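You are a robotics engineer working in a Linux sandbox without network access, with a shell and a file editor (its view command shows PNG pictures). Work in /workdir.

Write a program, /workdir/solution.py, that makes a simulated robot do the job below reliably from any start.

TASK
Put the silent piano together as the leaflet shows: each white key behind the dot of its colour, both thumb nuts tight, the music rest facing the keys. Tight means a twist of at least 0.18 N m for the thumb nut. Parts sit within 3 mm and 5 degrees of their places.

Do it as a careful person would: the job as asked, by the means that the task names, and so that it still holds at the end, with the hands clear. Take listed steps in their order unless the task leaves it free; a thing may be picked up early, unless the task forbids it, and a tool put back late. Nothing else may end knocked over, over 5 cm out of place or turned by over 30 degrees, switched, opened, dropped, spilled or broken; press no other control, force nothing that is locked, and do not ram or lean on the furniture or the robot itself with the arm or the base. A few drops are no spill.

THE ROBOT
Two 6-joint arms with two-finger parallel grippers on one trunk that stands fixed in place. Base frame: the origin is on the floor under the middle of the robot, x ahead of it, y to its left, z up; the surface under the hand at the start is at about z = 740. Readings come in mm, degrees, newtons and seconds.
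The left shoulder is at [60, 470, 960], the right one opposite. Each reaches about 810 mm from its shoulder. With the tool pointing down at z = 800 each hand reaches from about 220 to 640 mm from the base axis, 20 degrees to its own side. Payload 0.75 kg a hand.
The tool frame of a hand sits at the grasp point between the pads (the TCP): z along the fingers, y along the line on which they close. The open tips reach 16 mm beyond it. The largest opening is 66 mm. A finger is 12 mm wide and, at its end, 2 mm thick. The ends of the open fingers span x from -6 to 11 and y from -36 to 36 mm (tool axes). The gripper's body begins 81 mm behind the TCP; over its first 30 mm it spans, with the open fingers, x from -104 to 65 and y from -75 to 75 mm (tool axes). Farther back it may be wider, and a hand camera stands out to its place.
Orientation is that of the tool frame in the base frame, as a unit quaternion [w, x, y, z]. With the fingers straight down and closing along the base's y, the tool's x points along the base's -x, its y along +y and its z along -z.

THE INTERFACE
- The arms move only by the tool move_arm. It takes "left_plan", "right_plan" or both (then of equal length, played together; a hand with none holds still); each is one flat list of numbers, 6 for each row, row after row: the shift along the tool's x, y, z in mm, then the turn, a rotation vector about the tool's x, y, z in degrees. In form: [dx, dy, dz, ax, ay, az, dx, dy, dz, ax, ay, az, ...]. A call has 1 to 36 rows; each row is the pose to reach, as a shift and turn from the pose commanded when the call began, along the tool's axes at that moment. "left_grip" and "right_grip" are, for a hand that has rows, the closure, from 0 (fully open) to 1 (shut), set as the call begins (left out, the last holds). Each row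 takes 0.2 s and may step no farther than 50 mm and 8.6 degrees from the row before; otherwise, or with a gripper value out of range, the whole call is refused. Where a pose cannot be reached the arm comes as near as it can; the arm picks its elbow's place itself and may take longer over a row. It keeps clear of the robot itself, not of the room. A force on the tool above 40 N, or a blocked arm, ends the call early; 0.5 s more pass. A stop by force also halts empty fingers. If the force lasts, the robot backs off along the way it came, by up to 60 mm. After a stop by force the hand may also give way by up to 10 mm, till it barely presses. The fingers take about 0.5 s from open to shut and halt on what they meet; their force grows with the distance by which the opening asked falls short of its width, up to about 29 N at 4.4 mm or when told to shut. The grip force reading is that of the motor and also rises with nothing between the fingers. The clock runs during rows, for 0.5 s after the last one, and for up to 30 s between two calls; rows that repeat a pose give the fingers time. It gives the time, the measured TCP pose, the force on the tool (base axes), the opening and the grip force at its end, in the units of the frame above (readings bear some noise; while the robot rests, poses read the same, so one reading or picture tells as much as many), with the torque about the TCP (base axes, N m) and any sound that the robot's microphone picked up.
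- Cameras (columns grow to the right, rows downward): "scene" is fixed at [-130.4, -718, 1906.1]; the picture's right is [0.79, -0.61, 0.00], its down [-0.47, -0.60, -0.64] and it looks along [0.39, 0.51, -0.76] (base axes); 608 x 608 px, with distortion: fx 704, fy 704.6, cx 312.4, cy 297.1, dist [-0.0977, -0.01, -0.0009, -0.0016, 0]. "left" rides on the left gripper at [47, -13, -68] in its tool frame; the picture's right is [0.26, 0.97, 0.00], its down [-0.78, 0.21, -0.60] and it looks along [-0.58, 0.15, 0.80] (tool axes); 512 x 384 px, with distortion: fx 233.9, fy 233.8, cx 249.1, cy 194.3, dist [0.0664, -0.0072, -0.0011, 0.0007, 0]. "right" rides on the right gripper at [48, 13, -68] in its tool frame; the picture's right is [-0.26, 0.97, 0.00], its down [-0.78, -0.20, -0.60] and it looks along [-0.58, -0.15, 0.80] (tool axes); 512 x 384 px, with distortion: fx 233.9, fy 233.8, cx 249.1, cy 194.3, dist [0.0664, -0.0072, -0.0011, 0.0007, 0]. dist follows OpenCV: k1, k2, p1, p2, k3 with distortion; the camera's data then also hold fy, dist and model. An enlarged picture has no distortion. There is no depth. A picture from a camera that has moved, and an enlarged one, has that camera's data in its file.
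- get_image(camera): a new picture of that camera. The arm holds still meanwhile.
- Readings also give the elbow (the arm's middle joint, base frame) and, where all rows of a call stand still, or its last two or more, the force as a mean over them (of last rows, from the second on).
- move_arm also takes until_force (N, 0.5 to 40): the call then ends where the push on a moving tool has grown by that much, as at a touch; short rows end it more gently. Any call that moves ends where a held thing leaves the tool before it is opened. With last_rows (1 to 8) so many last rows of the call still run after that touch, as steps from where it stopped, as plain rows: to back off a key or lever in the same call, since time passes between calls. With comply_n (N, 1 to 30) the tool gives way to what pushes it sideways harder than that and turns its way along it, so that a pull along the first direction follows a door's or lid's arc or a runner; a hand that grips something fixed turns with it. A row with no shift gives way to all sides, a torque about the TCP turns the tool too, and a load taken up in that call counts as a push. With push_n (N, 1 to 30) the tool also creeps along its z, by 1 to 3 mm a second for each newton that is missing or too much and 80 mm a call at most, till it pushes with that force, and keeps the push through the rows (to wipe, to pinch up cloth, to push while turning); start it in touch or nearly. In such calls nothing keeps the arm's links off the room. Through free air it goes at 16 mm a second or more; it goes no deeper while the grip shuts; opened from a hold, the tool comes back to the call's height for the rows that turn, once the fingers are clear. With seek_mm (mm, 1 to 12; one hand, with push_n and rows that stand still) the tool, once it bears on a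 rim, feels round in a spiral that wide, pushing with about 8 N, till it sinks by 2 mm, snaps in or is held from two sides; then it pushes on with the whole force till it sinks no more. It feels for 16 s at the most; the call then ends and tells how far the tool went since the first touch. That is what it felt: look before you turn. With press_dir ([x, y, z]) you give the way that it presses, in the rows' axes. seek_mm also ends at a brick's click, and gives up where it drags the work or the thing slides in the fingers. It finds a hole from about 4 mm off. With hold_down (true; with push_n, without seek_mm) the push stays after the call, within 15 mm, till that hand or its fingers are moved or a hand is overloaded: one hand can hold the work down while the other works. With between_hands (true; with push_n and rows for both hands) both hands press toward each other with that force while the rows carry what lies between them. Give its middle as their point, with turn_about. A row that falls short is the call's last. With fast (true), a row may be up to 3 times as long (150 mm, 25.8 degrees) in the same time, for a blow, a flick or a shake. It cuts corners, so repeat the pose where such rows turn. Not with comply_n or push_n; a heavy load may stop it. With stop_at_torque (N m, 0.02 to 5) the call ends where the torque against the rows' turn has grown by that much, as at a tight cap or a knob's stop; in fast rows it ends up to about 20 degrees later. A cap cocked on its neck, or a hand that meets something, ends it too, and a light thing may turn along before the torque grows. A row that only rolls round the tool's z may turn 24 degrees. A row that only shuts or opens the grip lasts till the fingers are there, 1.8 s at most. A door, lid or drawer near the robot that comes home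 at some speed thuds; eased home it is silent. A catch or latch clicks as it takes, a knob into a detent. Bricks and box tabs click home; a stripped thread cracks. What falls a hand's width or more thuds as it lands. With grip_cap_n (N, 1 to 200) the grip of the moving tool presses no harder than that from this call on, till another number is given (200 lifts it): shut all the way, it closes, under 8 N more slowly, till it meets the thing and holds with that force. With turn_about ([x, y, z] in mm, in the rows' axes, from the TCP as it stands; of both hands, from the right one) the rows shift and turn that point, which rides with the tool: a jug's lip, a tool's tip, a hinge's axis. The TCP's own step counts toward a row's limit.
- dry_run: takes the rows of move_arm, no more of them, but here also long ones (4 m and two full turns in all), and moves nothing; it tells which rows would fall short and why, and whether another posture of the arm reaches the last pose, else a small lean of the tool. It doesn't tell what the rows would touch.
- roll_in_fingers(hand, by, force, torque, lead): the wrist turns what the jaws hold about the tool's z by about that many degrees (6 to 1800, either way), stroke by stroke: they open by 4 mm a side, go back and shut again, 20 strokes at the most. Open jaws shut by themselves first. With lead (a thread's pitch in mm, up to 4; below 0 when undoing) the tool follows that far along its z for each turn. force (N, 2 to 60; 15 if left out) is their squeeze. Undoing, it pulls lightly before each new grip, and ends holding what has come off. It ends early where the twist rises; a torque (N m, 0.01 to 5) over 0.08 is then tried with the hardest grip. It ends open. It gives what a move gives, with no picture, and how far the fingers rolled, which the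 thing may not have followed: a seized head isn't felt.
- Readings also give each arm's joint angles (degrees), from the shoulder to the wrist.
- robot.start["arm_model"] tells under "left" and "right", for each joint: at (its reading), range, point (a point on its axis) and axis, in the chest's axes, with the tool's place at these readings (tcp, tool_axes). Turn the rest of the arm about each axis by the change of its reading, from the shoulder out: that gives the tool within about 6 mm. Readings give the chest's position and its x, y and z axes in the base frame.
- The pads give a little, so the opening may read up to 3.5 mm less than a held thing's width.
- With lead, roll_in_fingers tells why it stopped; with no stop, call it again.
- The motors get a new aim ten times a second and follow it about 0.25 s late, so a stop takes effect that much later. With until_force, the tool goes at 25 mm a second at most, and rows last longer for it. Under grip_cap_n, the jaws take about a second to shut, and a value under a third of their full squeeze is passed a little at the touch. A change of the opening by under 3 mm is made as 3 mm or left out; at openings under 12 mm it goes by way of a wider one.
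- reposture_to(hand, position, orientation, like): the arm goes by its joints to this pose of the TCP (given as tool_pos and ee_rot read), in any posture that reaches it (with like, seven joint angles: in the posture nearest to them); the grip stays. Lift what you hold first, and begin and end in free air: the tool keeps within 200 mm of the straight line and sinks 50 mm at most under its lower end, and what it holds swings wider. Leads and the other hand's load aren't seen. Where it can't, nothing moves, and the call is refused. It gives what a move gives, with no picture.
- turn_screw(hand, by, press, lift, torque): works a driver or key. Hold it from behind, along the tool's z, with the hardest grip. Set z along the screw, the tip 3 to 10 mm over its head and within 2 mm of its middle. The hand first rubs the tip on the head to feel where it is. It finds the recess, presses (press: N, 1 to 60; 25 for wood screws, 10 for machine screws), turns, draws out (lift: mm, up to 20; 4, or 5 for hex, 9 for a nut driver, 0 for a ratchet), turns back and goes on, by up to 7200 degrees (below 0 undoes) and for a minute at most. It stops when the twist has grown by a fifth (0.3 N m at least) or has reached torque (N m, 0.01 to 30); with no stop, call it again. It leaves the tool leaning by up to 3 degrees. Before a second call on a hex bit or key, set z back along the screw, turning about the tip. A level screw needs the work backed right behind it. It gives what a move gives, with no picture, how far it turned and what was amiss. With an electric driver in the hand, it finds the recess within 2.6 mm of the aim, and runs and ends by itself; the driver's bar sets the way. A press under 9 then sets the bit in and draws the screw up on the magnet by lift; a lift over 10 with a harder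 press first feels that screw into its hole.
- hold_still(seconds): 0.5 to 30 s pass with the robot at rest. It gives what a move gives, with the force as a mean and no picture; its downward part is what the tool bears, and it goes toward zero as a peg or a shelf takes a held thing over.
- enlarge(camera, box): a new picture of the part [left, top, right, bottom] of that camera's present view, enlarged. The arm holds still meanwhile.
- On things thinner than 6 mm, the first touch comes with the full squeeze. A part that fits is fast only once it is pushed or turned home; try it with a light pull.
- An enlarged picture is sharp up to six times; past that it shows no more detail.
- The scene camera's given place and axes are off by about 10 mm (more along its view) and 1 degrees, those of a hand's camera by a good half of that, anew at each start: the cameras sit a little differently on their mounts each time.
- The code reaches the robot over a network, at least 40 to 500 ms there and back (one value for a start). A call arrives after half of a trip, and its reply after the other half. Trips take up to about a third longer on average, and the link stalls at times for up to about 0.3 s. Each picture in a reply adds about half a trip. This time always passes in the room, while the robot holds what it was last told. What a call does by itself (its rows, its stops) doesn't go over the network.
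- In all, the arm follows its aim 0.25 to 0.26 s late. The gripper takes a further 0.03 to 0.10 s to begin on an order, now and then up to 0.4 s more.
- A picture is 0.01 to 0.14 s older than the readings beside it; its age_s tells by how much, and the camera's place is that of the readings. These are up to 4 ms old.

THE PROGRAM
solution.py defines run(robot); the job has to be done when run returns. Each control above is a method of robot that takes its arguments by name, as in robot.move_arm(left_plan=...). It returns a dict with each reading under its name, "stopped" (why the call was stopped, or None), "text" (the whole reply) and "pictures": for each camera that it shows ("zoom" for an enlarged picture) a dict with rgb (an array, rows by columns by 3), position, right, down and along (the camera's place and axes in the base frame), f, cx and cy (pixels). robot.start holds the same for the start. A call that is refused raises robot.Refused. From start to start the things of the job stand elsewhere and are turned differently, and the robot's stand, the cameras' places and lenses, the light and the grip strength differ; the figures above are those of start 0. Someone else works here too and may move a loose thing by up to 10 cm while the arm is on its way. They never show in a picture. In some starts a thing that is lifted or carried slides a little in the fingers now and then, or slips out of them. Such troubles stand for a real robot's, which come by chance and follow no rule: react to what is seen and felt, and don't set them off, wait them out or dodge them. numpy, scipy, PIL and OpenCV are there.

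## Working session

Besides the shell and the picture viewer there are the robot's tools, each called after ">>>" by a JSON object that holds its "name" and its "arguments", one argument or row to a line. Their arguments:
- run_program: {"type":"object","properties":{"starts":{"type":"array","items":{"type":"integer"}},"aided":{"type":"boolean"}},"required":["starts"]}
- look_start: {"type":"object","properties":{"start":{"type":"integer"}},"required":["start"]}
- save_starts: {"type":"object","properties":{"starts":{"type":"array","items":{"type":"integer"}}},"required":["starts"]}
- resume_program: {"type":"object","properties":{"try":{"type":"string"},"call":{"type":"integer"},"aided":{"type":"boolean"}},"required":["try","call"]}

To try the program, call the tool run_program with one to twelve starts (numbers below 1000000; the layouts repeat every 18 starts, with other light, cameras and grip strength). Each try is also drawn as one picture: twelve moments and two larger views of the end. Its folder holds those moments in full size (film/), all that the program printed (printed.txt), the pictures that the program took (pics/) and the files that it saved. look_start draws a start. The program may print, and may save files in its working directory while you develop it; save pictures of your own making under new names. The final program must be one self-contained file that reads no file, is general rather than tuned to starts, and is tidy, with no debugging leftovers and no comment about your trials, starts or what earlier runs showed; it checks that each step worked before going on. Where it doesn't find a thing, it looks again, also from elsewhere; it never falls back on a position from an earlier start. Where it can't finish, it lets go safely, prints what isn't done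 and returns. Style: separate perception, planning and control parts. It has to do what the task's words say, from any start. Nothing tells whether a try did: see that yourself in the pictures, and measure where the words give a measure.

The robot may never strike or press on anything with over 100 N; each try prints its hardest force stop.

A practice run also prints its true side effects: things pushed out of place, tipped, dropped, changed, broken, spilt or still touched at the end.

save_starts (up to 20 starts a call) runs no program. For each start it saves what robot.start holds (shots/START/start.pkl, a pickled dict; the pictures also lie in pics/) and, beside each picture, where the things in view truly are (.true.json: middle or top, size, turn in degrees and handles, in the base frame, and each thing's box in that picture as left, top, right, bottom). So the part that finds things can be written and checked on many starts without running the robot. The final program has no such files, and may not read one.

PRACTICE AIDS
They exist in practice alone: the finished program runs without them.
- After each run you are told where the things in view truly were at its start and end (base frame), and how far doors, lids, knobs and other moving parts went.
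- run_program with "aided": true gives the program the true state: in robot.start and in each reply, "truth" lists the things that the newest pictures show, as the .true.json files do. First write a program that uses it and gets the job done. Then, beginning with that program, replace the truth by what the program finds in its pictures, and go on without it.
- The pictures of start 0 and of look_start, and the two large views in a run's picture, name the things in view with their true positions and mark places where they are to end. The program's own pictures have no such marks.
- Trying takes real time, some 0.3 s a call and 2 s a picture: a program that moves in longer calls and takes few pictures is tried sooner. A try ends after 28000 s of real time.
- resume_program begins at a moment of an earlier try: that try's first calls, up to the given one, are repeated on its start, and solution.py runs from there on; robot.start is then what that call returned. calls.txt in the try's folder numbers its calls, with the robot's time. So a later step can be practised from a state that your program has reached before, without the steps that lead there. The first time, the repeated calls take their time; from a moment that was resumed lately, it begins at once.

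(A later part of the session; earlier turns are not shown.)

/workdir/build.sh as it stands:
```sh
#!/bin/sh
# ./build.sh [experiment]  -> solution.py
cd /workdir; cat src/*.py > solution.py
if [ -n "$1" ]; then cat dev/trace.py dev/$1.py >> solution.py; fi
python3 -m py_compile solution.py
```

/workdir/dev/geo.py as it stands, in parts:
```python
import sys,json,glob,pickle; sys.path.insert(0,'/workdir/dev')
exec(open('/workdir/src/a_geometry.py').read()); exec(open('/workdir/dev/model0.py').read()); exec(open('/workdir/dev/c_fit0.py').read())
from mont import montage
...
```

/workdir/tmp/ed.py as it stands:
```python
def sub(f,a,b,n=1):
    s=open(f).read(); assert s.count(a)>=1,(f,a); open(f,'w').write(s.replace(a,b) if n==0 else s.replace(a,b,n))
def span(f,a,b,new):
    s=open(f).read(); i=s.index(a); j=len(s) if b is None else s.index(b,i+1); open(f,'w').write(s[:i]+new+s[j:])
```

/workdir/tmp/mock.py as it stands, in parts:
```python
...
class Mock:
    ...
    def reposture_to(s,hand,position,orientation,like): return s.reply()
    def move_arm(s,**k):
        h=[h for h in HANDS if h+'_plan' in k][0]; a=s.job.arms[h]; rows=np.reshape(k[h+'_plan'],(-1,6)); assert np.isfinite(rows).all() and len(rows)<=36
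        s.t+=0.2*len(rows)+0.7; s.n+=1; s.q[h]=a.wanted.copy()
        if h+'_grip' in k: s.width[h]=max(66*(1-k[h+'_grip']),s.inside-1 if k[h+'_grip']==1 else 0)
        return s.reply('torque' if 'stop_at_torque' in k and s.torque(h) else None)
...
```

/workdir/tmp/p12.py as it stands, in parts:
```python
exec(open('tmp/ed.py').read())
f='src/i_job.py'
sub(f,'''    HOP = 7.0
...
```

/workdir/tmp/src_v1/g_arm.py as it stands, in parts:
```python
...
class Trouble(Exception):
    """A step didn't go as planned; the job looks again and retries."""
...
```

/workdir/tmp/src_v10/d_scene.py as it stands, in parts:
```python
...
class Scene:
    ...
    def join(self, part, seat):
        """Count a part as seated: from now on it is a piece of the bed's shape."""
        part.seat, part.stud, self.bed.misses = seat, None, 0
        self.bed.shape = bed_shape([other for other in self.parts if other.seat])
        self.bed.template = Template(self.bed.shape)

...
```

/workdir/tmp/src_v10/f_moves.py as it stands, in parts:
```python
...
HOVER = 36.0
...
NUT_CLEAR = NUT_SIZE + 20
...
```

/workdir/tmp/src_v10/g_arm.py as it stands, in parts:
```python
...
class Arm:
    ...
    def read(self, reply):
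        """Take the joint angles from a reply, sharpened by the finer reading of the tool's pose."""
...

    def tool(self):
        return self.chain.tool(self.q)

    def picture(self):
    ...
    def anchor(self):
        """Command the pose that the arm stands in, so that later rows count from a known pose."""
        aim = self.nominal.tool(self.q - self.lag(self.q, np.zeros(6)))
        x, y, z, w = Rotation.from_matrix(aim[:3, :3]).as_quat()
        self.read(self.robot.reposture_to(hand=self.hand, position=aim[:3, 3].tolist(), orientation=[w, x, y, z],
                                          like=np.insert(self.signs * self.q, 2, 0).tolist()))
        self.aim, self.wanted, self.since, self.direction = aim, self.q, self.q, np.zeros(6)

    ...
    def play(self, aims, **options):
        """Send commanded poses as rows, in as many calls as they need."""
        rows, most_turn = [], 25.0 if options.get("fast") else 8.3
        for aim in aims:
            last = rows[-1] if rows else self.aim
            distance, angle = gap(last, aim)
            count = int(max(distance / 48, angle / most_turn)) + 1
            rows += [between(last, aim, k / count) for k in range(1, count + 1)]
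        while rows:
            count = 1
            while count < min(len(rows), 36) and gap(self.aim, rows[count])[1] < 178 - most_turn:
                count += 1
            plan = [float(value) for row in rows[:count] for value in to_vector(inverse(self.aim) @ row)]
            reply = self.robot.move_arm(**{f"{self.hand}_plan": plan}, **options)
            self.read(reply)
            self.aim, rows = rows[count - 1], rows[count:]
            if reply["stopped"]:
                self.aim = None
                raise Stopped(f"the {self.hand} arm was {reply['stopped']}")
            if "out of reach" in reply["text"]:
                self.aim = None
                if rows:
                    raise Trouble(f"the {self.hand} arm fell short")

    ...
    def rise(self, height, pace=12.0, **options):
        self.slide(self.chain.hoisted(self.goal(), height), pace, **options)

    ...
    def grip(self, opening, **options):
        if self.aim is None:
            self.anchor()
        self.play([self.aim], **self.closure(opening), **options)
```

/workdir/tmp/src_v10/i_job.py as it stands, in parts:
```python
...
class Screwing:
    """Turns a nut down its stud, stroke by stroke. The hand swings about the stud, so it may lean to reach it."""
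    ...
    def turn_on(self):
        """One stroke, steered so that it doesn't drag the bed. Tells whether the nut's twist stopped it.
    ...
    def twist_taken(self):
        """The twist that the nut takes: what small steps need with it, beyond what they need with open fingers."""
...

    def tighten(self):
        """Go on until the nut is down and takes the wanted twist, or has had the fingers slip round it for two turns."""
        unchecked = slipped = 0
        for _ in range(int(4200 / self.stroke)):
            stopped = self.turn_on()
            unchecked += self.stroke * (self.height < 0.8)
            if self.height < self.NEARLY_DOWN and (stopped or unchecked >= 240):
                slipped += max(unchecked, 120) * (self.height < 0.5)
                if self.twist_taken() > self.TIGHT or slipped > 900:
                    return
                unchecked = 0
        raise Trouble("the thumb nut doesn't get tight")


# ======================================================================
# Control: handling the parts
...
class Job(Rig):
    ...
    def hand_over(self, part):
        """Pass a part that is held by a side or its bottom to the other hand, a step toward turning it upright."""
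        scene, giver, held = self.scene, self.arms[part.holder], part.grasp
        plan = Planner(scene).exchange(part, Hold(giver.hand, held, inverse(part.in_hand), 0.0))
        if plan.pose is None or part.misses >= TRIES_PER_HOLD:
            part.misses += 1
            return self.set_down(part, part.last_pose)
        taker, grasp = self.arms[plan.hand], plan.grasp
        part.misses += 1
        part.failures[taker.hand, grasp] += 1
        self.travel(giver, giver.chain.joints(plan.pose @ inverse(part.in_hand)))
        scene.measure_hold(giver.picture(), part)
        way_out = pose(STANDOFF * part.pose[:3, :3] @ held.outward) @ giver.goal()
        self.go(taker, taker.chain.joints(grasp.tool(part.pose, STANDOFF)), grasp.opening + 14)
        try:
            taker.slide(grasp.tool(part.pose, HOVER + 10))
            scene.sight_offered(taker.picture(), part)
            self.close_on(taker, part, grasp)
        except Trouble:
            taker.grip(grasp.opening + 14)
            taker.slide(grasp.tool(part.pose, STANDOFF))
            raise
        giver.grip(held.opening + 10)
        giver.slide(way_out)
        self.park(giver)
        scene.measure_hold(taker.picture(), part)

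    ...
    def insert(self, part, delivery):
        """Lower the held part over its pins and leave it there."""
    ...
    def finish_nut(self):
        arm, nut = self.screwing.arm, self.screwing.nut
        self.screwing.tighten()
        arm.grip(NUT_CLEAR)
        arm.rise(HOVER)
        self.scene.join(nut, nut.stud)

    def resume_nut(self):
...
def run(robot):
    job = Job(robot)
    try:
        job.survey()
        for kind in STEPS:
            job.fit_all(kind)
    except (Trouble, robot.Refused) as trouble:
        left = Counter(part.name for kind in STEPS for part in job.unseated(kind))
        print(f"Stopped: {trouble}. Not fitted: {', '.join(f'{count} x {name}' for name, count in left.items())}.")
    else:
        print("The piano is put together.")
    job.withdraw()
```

```bash
cd /workdir; cat tmp/ed.py; cat src/e_plan.py | head -170; ls runs/017_start18 runs/017_start18/* | head -30; du -sh runs; df -h /workdir | tail -1
```

```text
def sub(f,a,b,n=1):
    s=open(f).read(); assert s.count(a)>=1,(f,a); open(f,'w').write(s.replace(a,b) if n==0 else s.replace(a,b,n))
def span(f,a,b,new):
    s=open(f).read(); i=s.index(a); j=len(s) if b is None else s.index(b,i+1); open(f,'w').write(s[:i]+new+s[j:])


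# ======================================================================
# Planning: clearances, routes and views
# ======================================================================

def underside(shape):
    """Points all over a shape's bounding box, leaving out its inside."""
    axes = [np.linspace(low, high, int((high - low) / 12) + 2) for low, high in zip(shape.low, shape.high)]
    points = grid(*axes)
    return points[np.isclose(np.abs(points - shape.middle), shape.extent).sum(1) >= 2]


class Relief:
    """The heights of everything on the table, to check clearances against."""

    ORIGIN, SIZE = np.array([100.0, -850.0]), (900, 1700)
    ARM_FOOT = ((125, 25.0), (80, 250.0))
    TRUNK_FRONT, TRUNK_HEIGHT = 178, 92.0

    def __init__(self, scene, without=(), reserved=()):
        self.table = scene.table
        heights = np.zeros(self.SIZE, np.float32)
        bodies = [(part.shape, T) for part, T in scene.obstacles() if part not in without]
        tops = [apply(T, solid.corners()) for shape, T in [*bodies, *reserved] for solid in shape.solids]
        for corners in sorted(tops, key=lambda corners: corners[:, 2].max()):
            outline = cv2.convexHull(np.round(8 * (corners[:, 1::-1] - self.ORIGIN[::-1])).astype(np.int32))
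            cv2.fillConvexPoly(heights, outline, float(corners[:, 2].max() - TABLE_Z), shift=3)
        for chain in scene.chains.values():
            for radius, height in self.ARM_FOOT:
                cv2.circle(heights, np.round(chain.shoulder[1::-1] - self.ORIGIN[::-1]).astype(int).tolist(), radius, height, -1)
        trunk = heights[:self.TRUNK_FRONT - int(self.ORIGIN[0])]
        trunk[:] = np.maximum(trunk, self.TRUNK_HEIGHT)
        if self.table is not None:
            heights = np.maximum(heights, cv2.resize(self.table.heights, self.SIZE[::-1]))
        self.near = cv2.dilate(heights, np.ones((5, 5), np.uint8))
        self.wide = cv2.dilate(heights, np.ones((15, 15), np.uint8))

    def cells(self, points):
        cells = np.clip(points[..., :2] - self.ORIGIN + 0.5, 0, np.array(self.SIZE) - 1).astype(int)
        return cells[..., 0], cells[..., 1]

    def draped(self, shape, near):
        """Batches of poses, around `near`, of a shape that rests on other things like a rod along its x."""
        places = grid(*[np.arange(-135.0, 136, 3)] * 2)
        places = places[np.linalg.norm(places, axis=1) < 136] + near[:2, 3]
        rear, front = (np.linspace(0, end, 10)[1:] for end in (shape.low[0], shape.high[0]))
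        for yaw in np.radians(yaw_of(near) + np.arange(-75, 76, 3)):
            along, across = np.array([[np.cos(yaw), np.sin(yaw), 0], [-np.sin(yaw), np.cos(yaw), 0]])
            behind, ahead = (self.wide[self.cells(places[:, None] + side[:, None] * along[:2])] for side in (rear, front))
            slopes = (ahead[:, None] - behind[..., None]) / (front - rear[:, None])
            heights = (behind[..., None] - slopes * rear[:, None]).reshape(len(places), -1)
            rows = np.nonzero((heights.max(1) > 1) & (heights.max(1) < 90))[0]
            chords = heights[rows].argmax(1)
            x = unit(along + slopes.reshape(len(places), -1)[rows, chords, None] * UP)
            yield pose(np.c_[places[rows], TABLE_Z + heights[rows, chords]], np.stack([x, across + 0 * x, np.cross(x, across)], -1))

    def room(self, poses, points, wide=True):
        """For each pose, how far the lowest of the points stays above what is under it."""
        world = points @ np.swapaxes(poses[..., :3, :3], -1, -2) + poses[..., None, :3, 3]
        return (world[..., 2] - TABLE_Z - (self.wide if wide else self.near)[self.cells(world)]).min(-1)

    def hand_room(self, tools, opening):
        """Height to spare under a hand that works close to things."""
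        ends, others = hand_points(round(opening))
        return np.minimum(self.room(tools, ends, wide=False), self.room(tools, others) - 5)


def straight(chain, start, goal, step=8.0):
    """Joint angles along the straight way between two tool poses."""
    distance, angle = gap(start, goal)
    count = int(max(distance / step, angle / 3)) + 1
    return chain.joints(np.stack([between(start, goal, k / count) for k in range(1, count + 1)]))


def swings(chain, start, goal):
    """Ways between two postures: first one that turns about the vertical, then the joints' own."""
    count = int(np.abs((goal - start) * (2, 2, 2, 1, 1, 1)).max() / 4) + 2
    fractions = np.linspace(0, 1, count + 1)[1:]
    A, B = chain.tool(start), chain.tool(goal)
    by_joints = goal[0] - start[0] - goal[5] + start[5]
    heading = by_joints + wrap(yaw_of(B @ turn("z", 90)) - yaw_of(A @ turn("z", 90)) - by_joints)
    wrists = [(T @ shift(z=-chain.HAND))[:3, 3] for T in (A, B)]
    ends = [pose(rotation=T[:3, :3]) for T in (A, turn("z", -heading) @ B)]
    yield chain.joints(np.stack([pose(wrists[0] + f * (wrists[1] - wrists[0])) @ turn("z", f * heading)
                                 @ between(*ends, f) @ shift(z=chain.HAND) for f in fractions]))
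    yield start + fractions[:, None] * (goal - start)


def route(chain, relief, start, goal, opening, load=None):
    """A free way from one posture to another: up, across as low as will do, and down.

    `load` is the held part, which has to stay over the table. Returns the joint angles, or None.
    """
    points = np.concatenate(hand_points(round(opening)))
    if load is not None:
        points = np.concatenate([points, apply(load.in_hand, underside(load.shape))])
    ends = [chain.tool(start), chain.tool(goal)]

    def across(a, b):
        for way in swings(chain, a, b):
            if chain.slack(way).min() > -2 and np.abs(np.diff(way, axis=0)).max() < 30:
                tools = np.stack([chain.tool(q) for q in way])
                if relief.room(tools, points).min() > 12 and (load is None or over_table(tools)):
                    return way

    def over_table(tools):
        inland = relief.table.from_edge((tools @ load.in_hand @ np.r_[load.shape.middle, 1])[:, :3])
        return inland.min() >= min(inland[0], inland[-1], 50) - 8

    lifts = [max(0.0, 18 - relief.room(T, points)) for T in ends]
    levels = [T[2, 3] + min(lift, 90.0) for T, lift in zip(ends, lifts)]
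    for extra in (0, 15, 35, 60, 90, 130):
        tops = [chain.hoisted(T, max(level, min(levels) + extra) - T[2, 3]) for T, level in zip(ends, levels)]
        up, down = straight(chain, ends[0], tops[0]), straight(chain, tops[1], ends[1])
        a, b = up[-1], chain.joints(tops[1])
        if min(chain.slack(np.vstack([up, down, b]))) < -2:
            break
        stops = [[]] if extra < 60 else [[]] + [[q] for q in detours(chain, a, b)]
        for stop in stops:
            legs = [across(*leg) for leg in zip([a] + stop, stop + [b])]
            if all(leg is not None for leg in legs):
                return np.vstack([up, *legs, down])
    return None


def detours(chain, start, goal):
    """Postures beside the way between two others."""
    middles = (chain.tool(q) for q in ((start + goal) / 2, 0.8 * start + 0.2 * goal, 0.2 * start + 0.8 * goal))
    postures = [chain.joints(shift(x, 0, z) @ middle) for middle in middles
                for x, z in ((-60, 0), (60, 0), (-130, 20), (0, 80), (-100, 100))]
    return [q for q in postures if chain.slack(q) > 0]


class Views:
    """A stock of postures, high over the near half of the table, from which a hand can look."""

    def __init__(self, chain, side):
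        rng = np.random.default_rng(0)
        draws = rng.uniform((220, -60, 890, -180, -10, -25), (440, 640, 1080, 180, 50, 25), (4000, 6))
        tools = np.stack([pointing((x, side * y, z), *angles) for x, y, z, *angles in draws])
        postures = chain.joints(tools)
        usable = (chain.slack(postures) > 6) & (postures[:, 2] > 28) & (np.abs(postures[:, 3]) < 70)
        self.chain, self.postures, self.tools = chain, postures[usable], tools[usable]

    def sight(self, lens, points, farthest):
        """Which points each posture would show, through the lens of an earlier picture."""
        shown = []
        for cameras in np.array_split(self.tools @ self.chain.camera_in_tool(), 20):
            offsets = points - cameras[:, None, :3, 3]
            distances = np.linalg.norm(offsets, axis=2)
            shown.append(lens.shows(lens.project(offsets @ cameras[:, :3, :3]), 12)
                         & (distances < farthest) & (-offsets[..., 2] > 0.66 * distances))
        return np.concatenate(shown)

    def travel(self, q):
        return np.abs((self.postures - q) * (2, 2, 2, 1, 1, 1)).max(1)

    def worth(self, lens, points, interest, q):
        """How much of interest each posture would show, for the way there from `q`."""
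        far, near = (self.sight(lens, points, farthest) @ np.float32(interest) for farthest in (480, 340))
        return (far + 0.4 * near) / (1 + self.travel(q) / 1500)
runs/017_start18:
p

runs/017_start18/p:
2.2G	runs
/dev/vda        252G  3.8G   78G   5% /
```

```bash
cd /workdir; cat > tmp/edit1.py <<'EOF'
exec(open('tmp/ed.py').read())
f='src/i_job.py'
span(f,'    def tighten(self):','\n\n\n# ====','''    def tighten(self):
        """Go on until the nut is down and takes the wanted twist, or has had the fingers slip round it for two turns.

        Returns the twist that it was last felt to take.
        """
        unchecked = slipped = 0
        for _ in range(int(4200 / self.stroke)):
            stopped = self.turn_on()
            unchecked += self.stroke * (self.height < 0.8)
            if self.height < self.NEARLY_DOWN and (stopped or unchecked >= 240):
                slipped += max(unchecked, 120) * (self.height < 0.5)
                twist, unchecked = self.twist_taken(), 0
                if twist > self.TIGHT or slipped > 900:
                    return twist
        raise Trouble("the thumb nut doesn't get tight")''')
sub(f,'''        self.screwing.tighten()
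        arm.grip(NUT_CLEAR)
        arm.rise(HOVER)
        self.scene.join(nut, nut.stud)
''','''        twist = self.screwing.tighten()
        print(f"A thumb nut takes {twist:.2f} N m" + ("." if twist > Screwing.TIGHT else "; it may not be tight."))
        self.scene.join(nut, nut.stud)
        arm.grip(NUT_CLEAR)
        arm.rise(HOVER)
''')
sub(f,'''            except Trouble:
                setbacks += 1
''','''            except Trouble as trouble:
                print(f"Setback: {trouble}.")
                setbacks += 1
''')
sub(f,"    except (Trouble, robot.Refused) as trouble:\n","    except (Trouble, ArithmeticError, LookupError, ValueError) as trouble:\n")
f='src/g_arm.py'
sub(f,'''    def tool(self):
        return self.chain.tool(self.q)
''','''    def order(self, control, **arguments):
        """Give the robot an order that moves this arm, and read its reply."""
        try:
            reply = control(**arguments)
        except self.robot.Refused as refusal:
            self.aim = None
            raise Trouble(f"the {self.hand} arm refused a move ({refusal})") from refusal
        self.read(reply)
        return reply

    def tool(self):
        return self.chain.tool(self.q)
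''')
sub(f,'''        self.read(self.robot.reposture_to(hand=self.hand, position=aim[:3, 3].tolist(), orientation=[w, x, y, z],
                                          like=np.insert(self.signs * self.q, 2, 0).tolist()))
''','''        self.order(self.robot.reposture_to, hand=self.hand, position=aim[:3, 3].tolist(), orientation=[w, x, y, z],
                   like=np.insert(self.signs * self.q, 2, 0).tolist())
''')
sub(f,'''            reply = self.robot.move_arm(**{f"{self.hand}_plan": plan}, **options)
            self.read(reply)
''','''            reply = self.order(self.robot.move_arm, **{f"{self.hand}_plan": plan}, **options)
''')
EOF
python3 tmp/edit1.py; sed -n 1,60p src/b_parts.py; grep -n "stud" src/i_job.py
```

```text
# ======================================================================
# The parts: their shapes, colours and places on the bed
# ======================================================================

TABLE, IVORY, WOOD, EBONY, WALNUT, FELT, BRASS, STEEL, LEAD, HOLE, BORE, UNKNOWN, DOT = range(13)
DOT_NAMES = ("red", "orange", "yellow", "green", "teal", "blue", "purple", "pink")
COLOURS = np.array([
    (100, 122, 141), (214, 215, 213), (186, 163, 115), (56, 56, 54), (108, 85, 67), (152, 73, 75),
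    (175, 145, 60), (185, 186, 186), (132, 133, 132), (30, 22, 15), (105, 82, 48), (100, 100, 100),
    (170, 82, 80), (212, 148, 90), (218, 203, 100), (90, 145, 92), (76, 148, 150), (72, 104, 164),
    (122, 94, 156), (212, 158, 176)], np.float32)

TABLE_Z = 740.0
PIN_X = np.r_[-30.8 - 13.99 * np.arange(4, -1, -1), -23.5 + 94 / 7 * (np.arange(7) + 0.5), 82.25]
WHITE_PINS, BLACK_PINS = (0, 2, 4, 5, 7, 9, 11, 12), (1, 3, 6, 8, 10)
PIN_Y, PIN_PITCH, PIN_SHOULDER, PIN_TOP = 20.0, 74.0, 39.6, 41.5
KEY_SEAT, KEY_HEIGHT = 23.5, 15.0
STUD_X, STUD_Y, STUD_TOP, RAIL_SEAT, RAIL_HEIGHT = 109.0, 43.0, 65.0, 43.0, 14.0
PEG_X, PEG_TOP = 55.0, 23.6
NUT_SIZE, NUT_HEIGHT, COLLAR_SIZE, COLLAR_HEIGHT = 25.5, 14.0, 18.0, 4.2
DOT_Y = -114.0
STEPS = ("white", "black", "rail", "nut", "rest")


def level(T):
    """The nearest pose that stands flat on the table."""
    return shift(*T[:2, 3], TABLE_Z) @ turn("z", yaw_of(T))


def stands_flat(T):
    return lean_of(T) < 4 and abs(T[2, 3] - TABLE_Z) < 5


class Solid:
    """A box or an upright cylinder of one material.

    One of a seated part has a `play`, how far (mm) it may lie from its place; its lower edges are lost in shadow.
    """

    def __init__(self, frame, half, material, round=False, edges=True, bevel=0.0, play=0.0):
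        self.frame, self.from_part = frame, inverse(frame)
        self.half, self.material = np.asarray(half, float), material
        self.round, self.edges, self.bevel, self.play = round, edges, bevel, play

    def moved(self, T, play):
        return Solid(T @ self.frame, self.half, self.material, self.round, self.edges, self.bevel, play)

    def corners(self):
        return apply(self.frame, grid((-1, 1), (-1, 1), (-1, 1)) * self.half)

    def outline(self):
        """Points on the edges, in units of the half sizes, and the edges' directions there."""
        if not self.edges:
            return np.zeros((0, 3)), np.zeros((0, 3))
        if self.round:
            a = np.linspace(0, 2 * np.pi, max(20, int(self.half[0] * 4)), endpoint=False)
            heights = np.r_[1, np.linspace(-1, 1, int(self.half[2] * 1.6) + 1)[1:-1] if self.half[0] > 5 else []]
            return (np.concatenate([np.c_[np.cos(a), np.sin(a), z + 0 * a] for z in heights]),
8:    """Turns a nut down its stud, stroke by stroke. The hand swings about the stud, so it may lean to reach it."""
68:        """Set the held nut, which hovers over the stud, on the thread and give it a first stroke."""
71:        nut.holder, nut.stud = None, self.seat
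80:                nut.holder, nut.stud = arm.hand, None
81:                raise Trouble("the thumb nut didn't go on its stud")
85:        """Correct the nut's height on the stud by a picture; tells whether that showed it."""
86:        height = self.scene.height_on_stud(self.arm.picture(), self.nut, self.height)
373:        self.scene.join(nut, nut.stud)
378:        """Go back to a nut that was left on its stud, if it is still there."""
382:            nut.stud = None
384:            raise Trouble("the thumb nut has come off its stud")
466:        if any(part.stud for part in parts):
509:        elif self.screwing and self.screwing.nut.stud:
```

```bash
cd /workdir; cat > tmp/edit2.py <<'EOF'
exec(open('tmp/ed.py').read())
f='src/i_job.py'
sub(f,'''        self.scene.join(nut, nut.stud)
        arm.grip(NUT_CLEAR)
        arm.rise(HOVER)
''','''        arm.grip(NUT_CLEAR)
        arm.rise(HOVER)
        self.scene.join(nut, nut.stud)
''')
f='src/a_geometry.py'
s=open(f).read()
s='''"""Puts the silent piano together: white keys, black keys, key rail, thumb nuts, music rest.

The hand cameras find the parts by fitting their shapes to the pictures; the same sightings calibrate the arms.
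Each part is then fetched, lined up over its pins by sight, let down and checked. What is moved or dropped on the
way is looked for anew. For the nuts the key bed is slid within easy reach, and afterwards back to where it stood.
"""

'''+s
open(f,'w').write(s)
EOF
python3 tmp/edit2.py; ./build.sh; wc -l solution.py; python3 -m pyflakes solution.py 2>&1 | head; grep -n "#" solution.py | grep -v "# ===\|# -----" | head -30; awk 'length>140' solution.py | wc -l; ls tmp/mock.py; rm -rf tmp/src_v11; cp -r src tmp/src_v11; sync
```

```text
2826 solution.py
python3.13: No module named pyflakes
32:# Geometry.  Lengths are in mm; poses are 4 x 4 matrices.
224:# The parts: their shapes, colours and places on the bed
588:# Perception: pictures, and finding a shape in one
963:# Perception: calibrating the arms, and keeping track of the parts
1459:# Planning: clearances, routes and views
1621:# Planning: which hand takes which part how, and where it puts it
1952:# Control: the arms
2141:# Control: moving about and looking over the table
2266:# Control: turning a thumb nut
2444:# Control: handling the parts
0ls: cannot access 'tmp/mock.py': No such file or directory
```

```bash
cd /workdir; diff -r tmp/src_v10 src; python3 -c "import solution; print('ok')"
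```

```text
diff -r tmp/src_v10/a_geometry.py src/a_geometry.py
0a1,7
> """Puts the silent piano together: white keys, black keys, key rail, thumb nuts, music rest.
> 
> The hand cameras find the parts by fitting their shapes to the pictures; the same sightings calibrate the arms.
> Each part is then fetched, lined up over its pins by sight, let down and checked. What is moved or dropped on the
> way is looked for anew. For the nuts the key bed is slid within easy reach, and afterwards back to where it stood.
> """
> 
diff -r tmp/src_v10/g_arm.py src/g_arm.py
40a41,50
>     def order(self, control, **arguments):
>         """Give the robot an order that moves this arm, and read its reply."""
>         try:
>             reply = control(**arguments)
>         except self.robot.Refused as refusal:
>             self.aim = None
>             raise Trouble(f"the {self.hand} arm refused a move ({refusal})") from refusal
>         self.read(reply)
>         return reply
> 
62,63c72,73
<         self.read(self.robot.reposture_to(hand=self.hand, position=aim[:3, 3].tolist(), orientation=[w, x, y, z],
<                                           like=np.insert(self.signs * self.q, 2, 0).tolist()))
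---
>         self.order(self.robot.reposture_to, hand=self.hand, position=aim[:3, 3].tolist(), orientation=[w, x, y, z],
>                    like=np.insert(self.signs * self.q, 2, 0).tolist())
87,88c97
<             reply = self.robot.move_arm(**{f"{self.hand}_plan": plan}, **options)
<             self.read(reply)
---
>             reply = self.order(self.robot.move_arm, **{f"{self.hand}_plan": plan}, **options)
diff -r tmp/src_v10/i_job.py src/i_job.py
165c165,168
<         """Go on until the nut is down and takes the wanted twist, or has had the fingers slip round it for two turns."""
---
>         """Go on until the nut is down and takes the wanted twist, or has had the fingers slip round it for two turns.
> 
>         Returns the twist that it was last felt to take.
>         """
172,174c175,177
<                 if self.twist_taken() > self.TIGHT or slipped > 900:
<                     return
<                 unchecked = 0
---
>                 twist, unchecked = self.twist_taken(), 0
>                 if twist > self.TIGHT or slipped > 900:
>                     return twist
368c371,372
<         self.screwing.tighten()
---
>         twist = self.screwing.tighten()
>         print(f"A thumb nut takes {twist:.2f} N m" + ("." if twist > Screwing.TIGHT else "; it may not be tight."))
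524c528,529
<             except Trouble:
---
>             except Trouble as trouble:
>                 print(f"Setback: {trouble}.")
554c559
<     except (Trouble, robot.Refused) as trouble:
---
>     except (Trouble, ArithmeticError, LookupError, ValueError) as trouble:
ok
```

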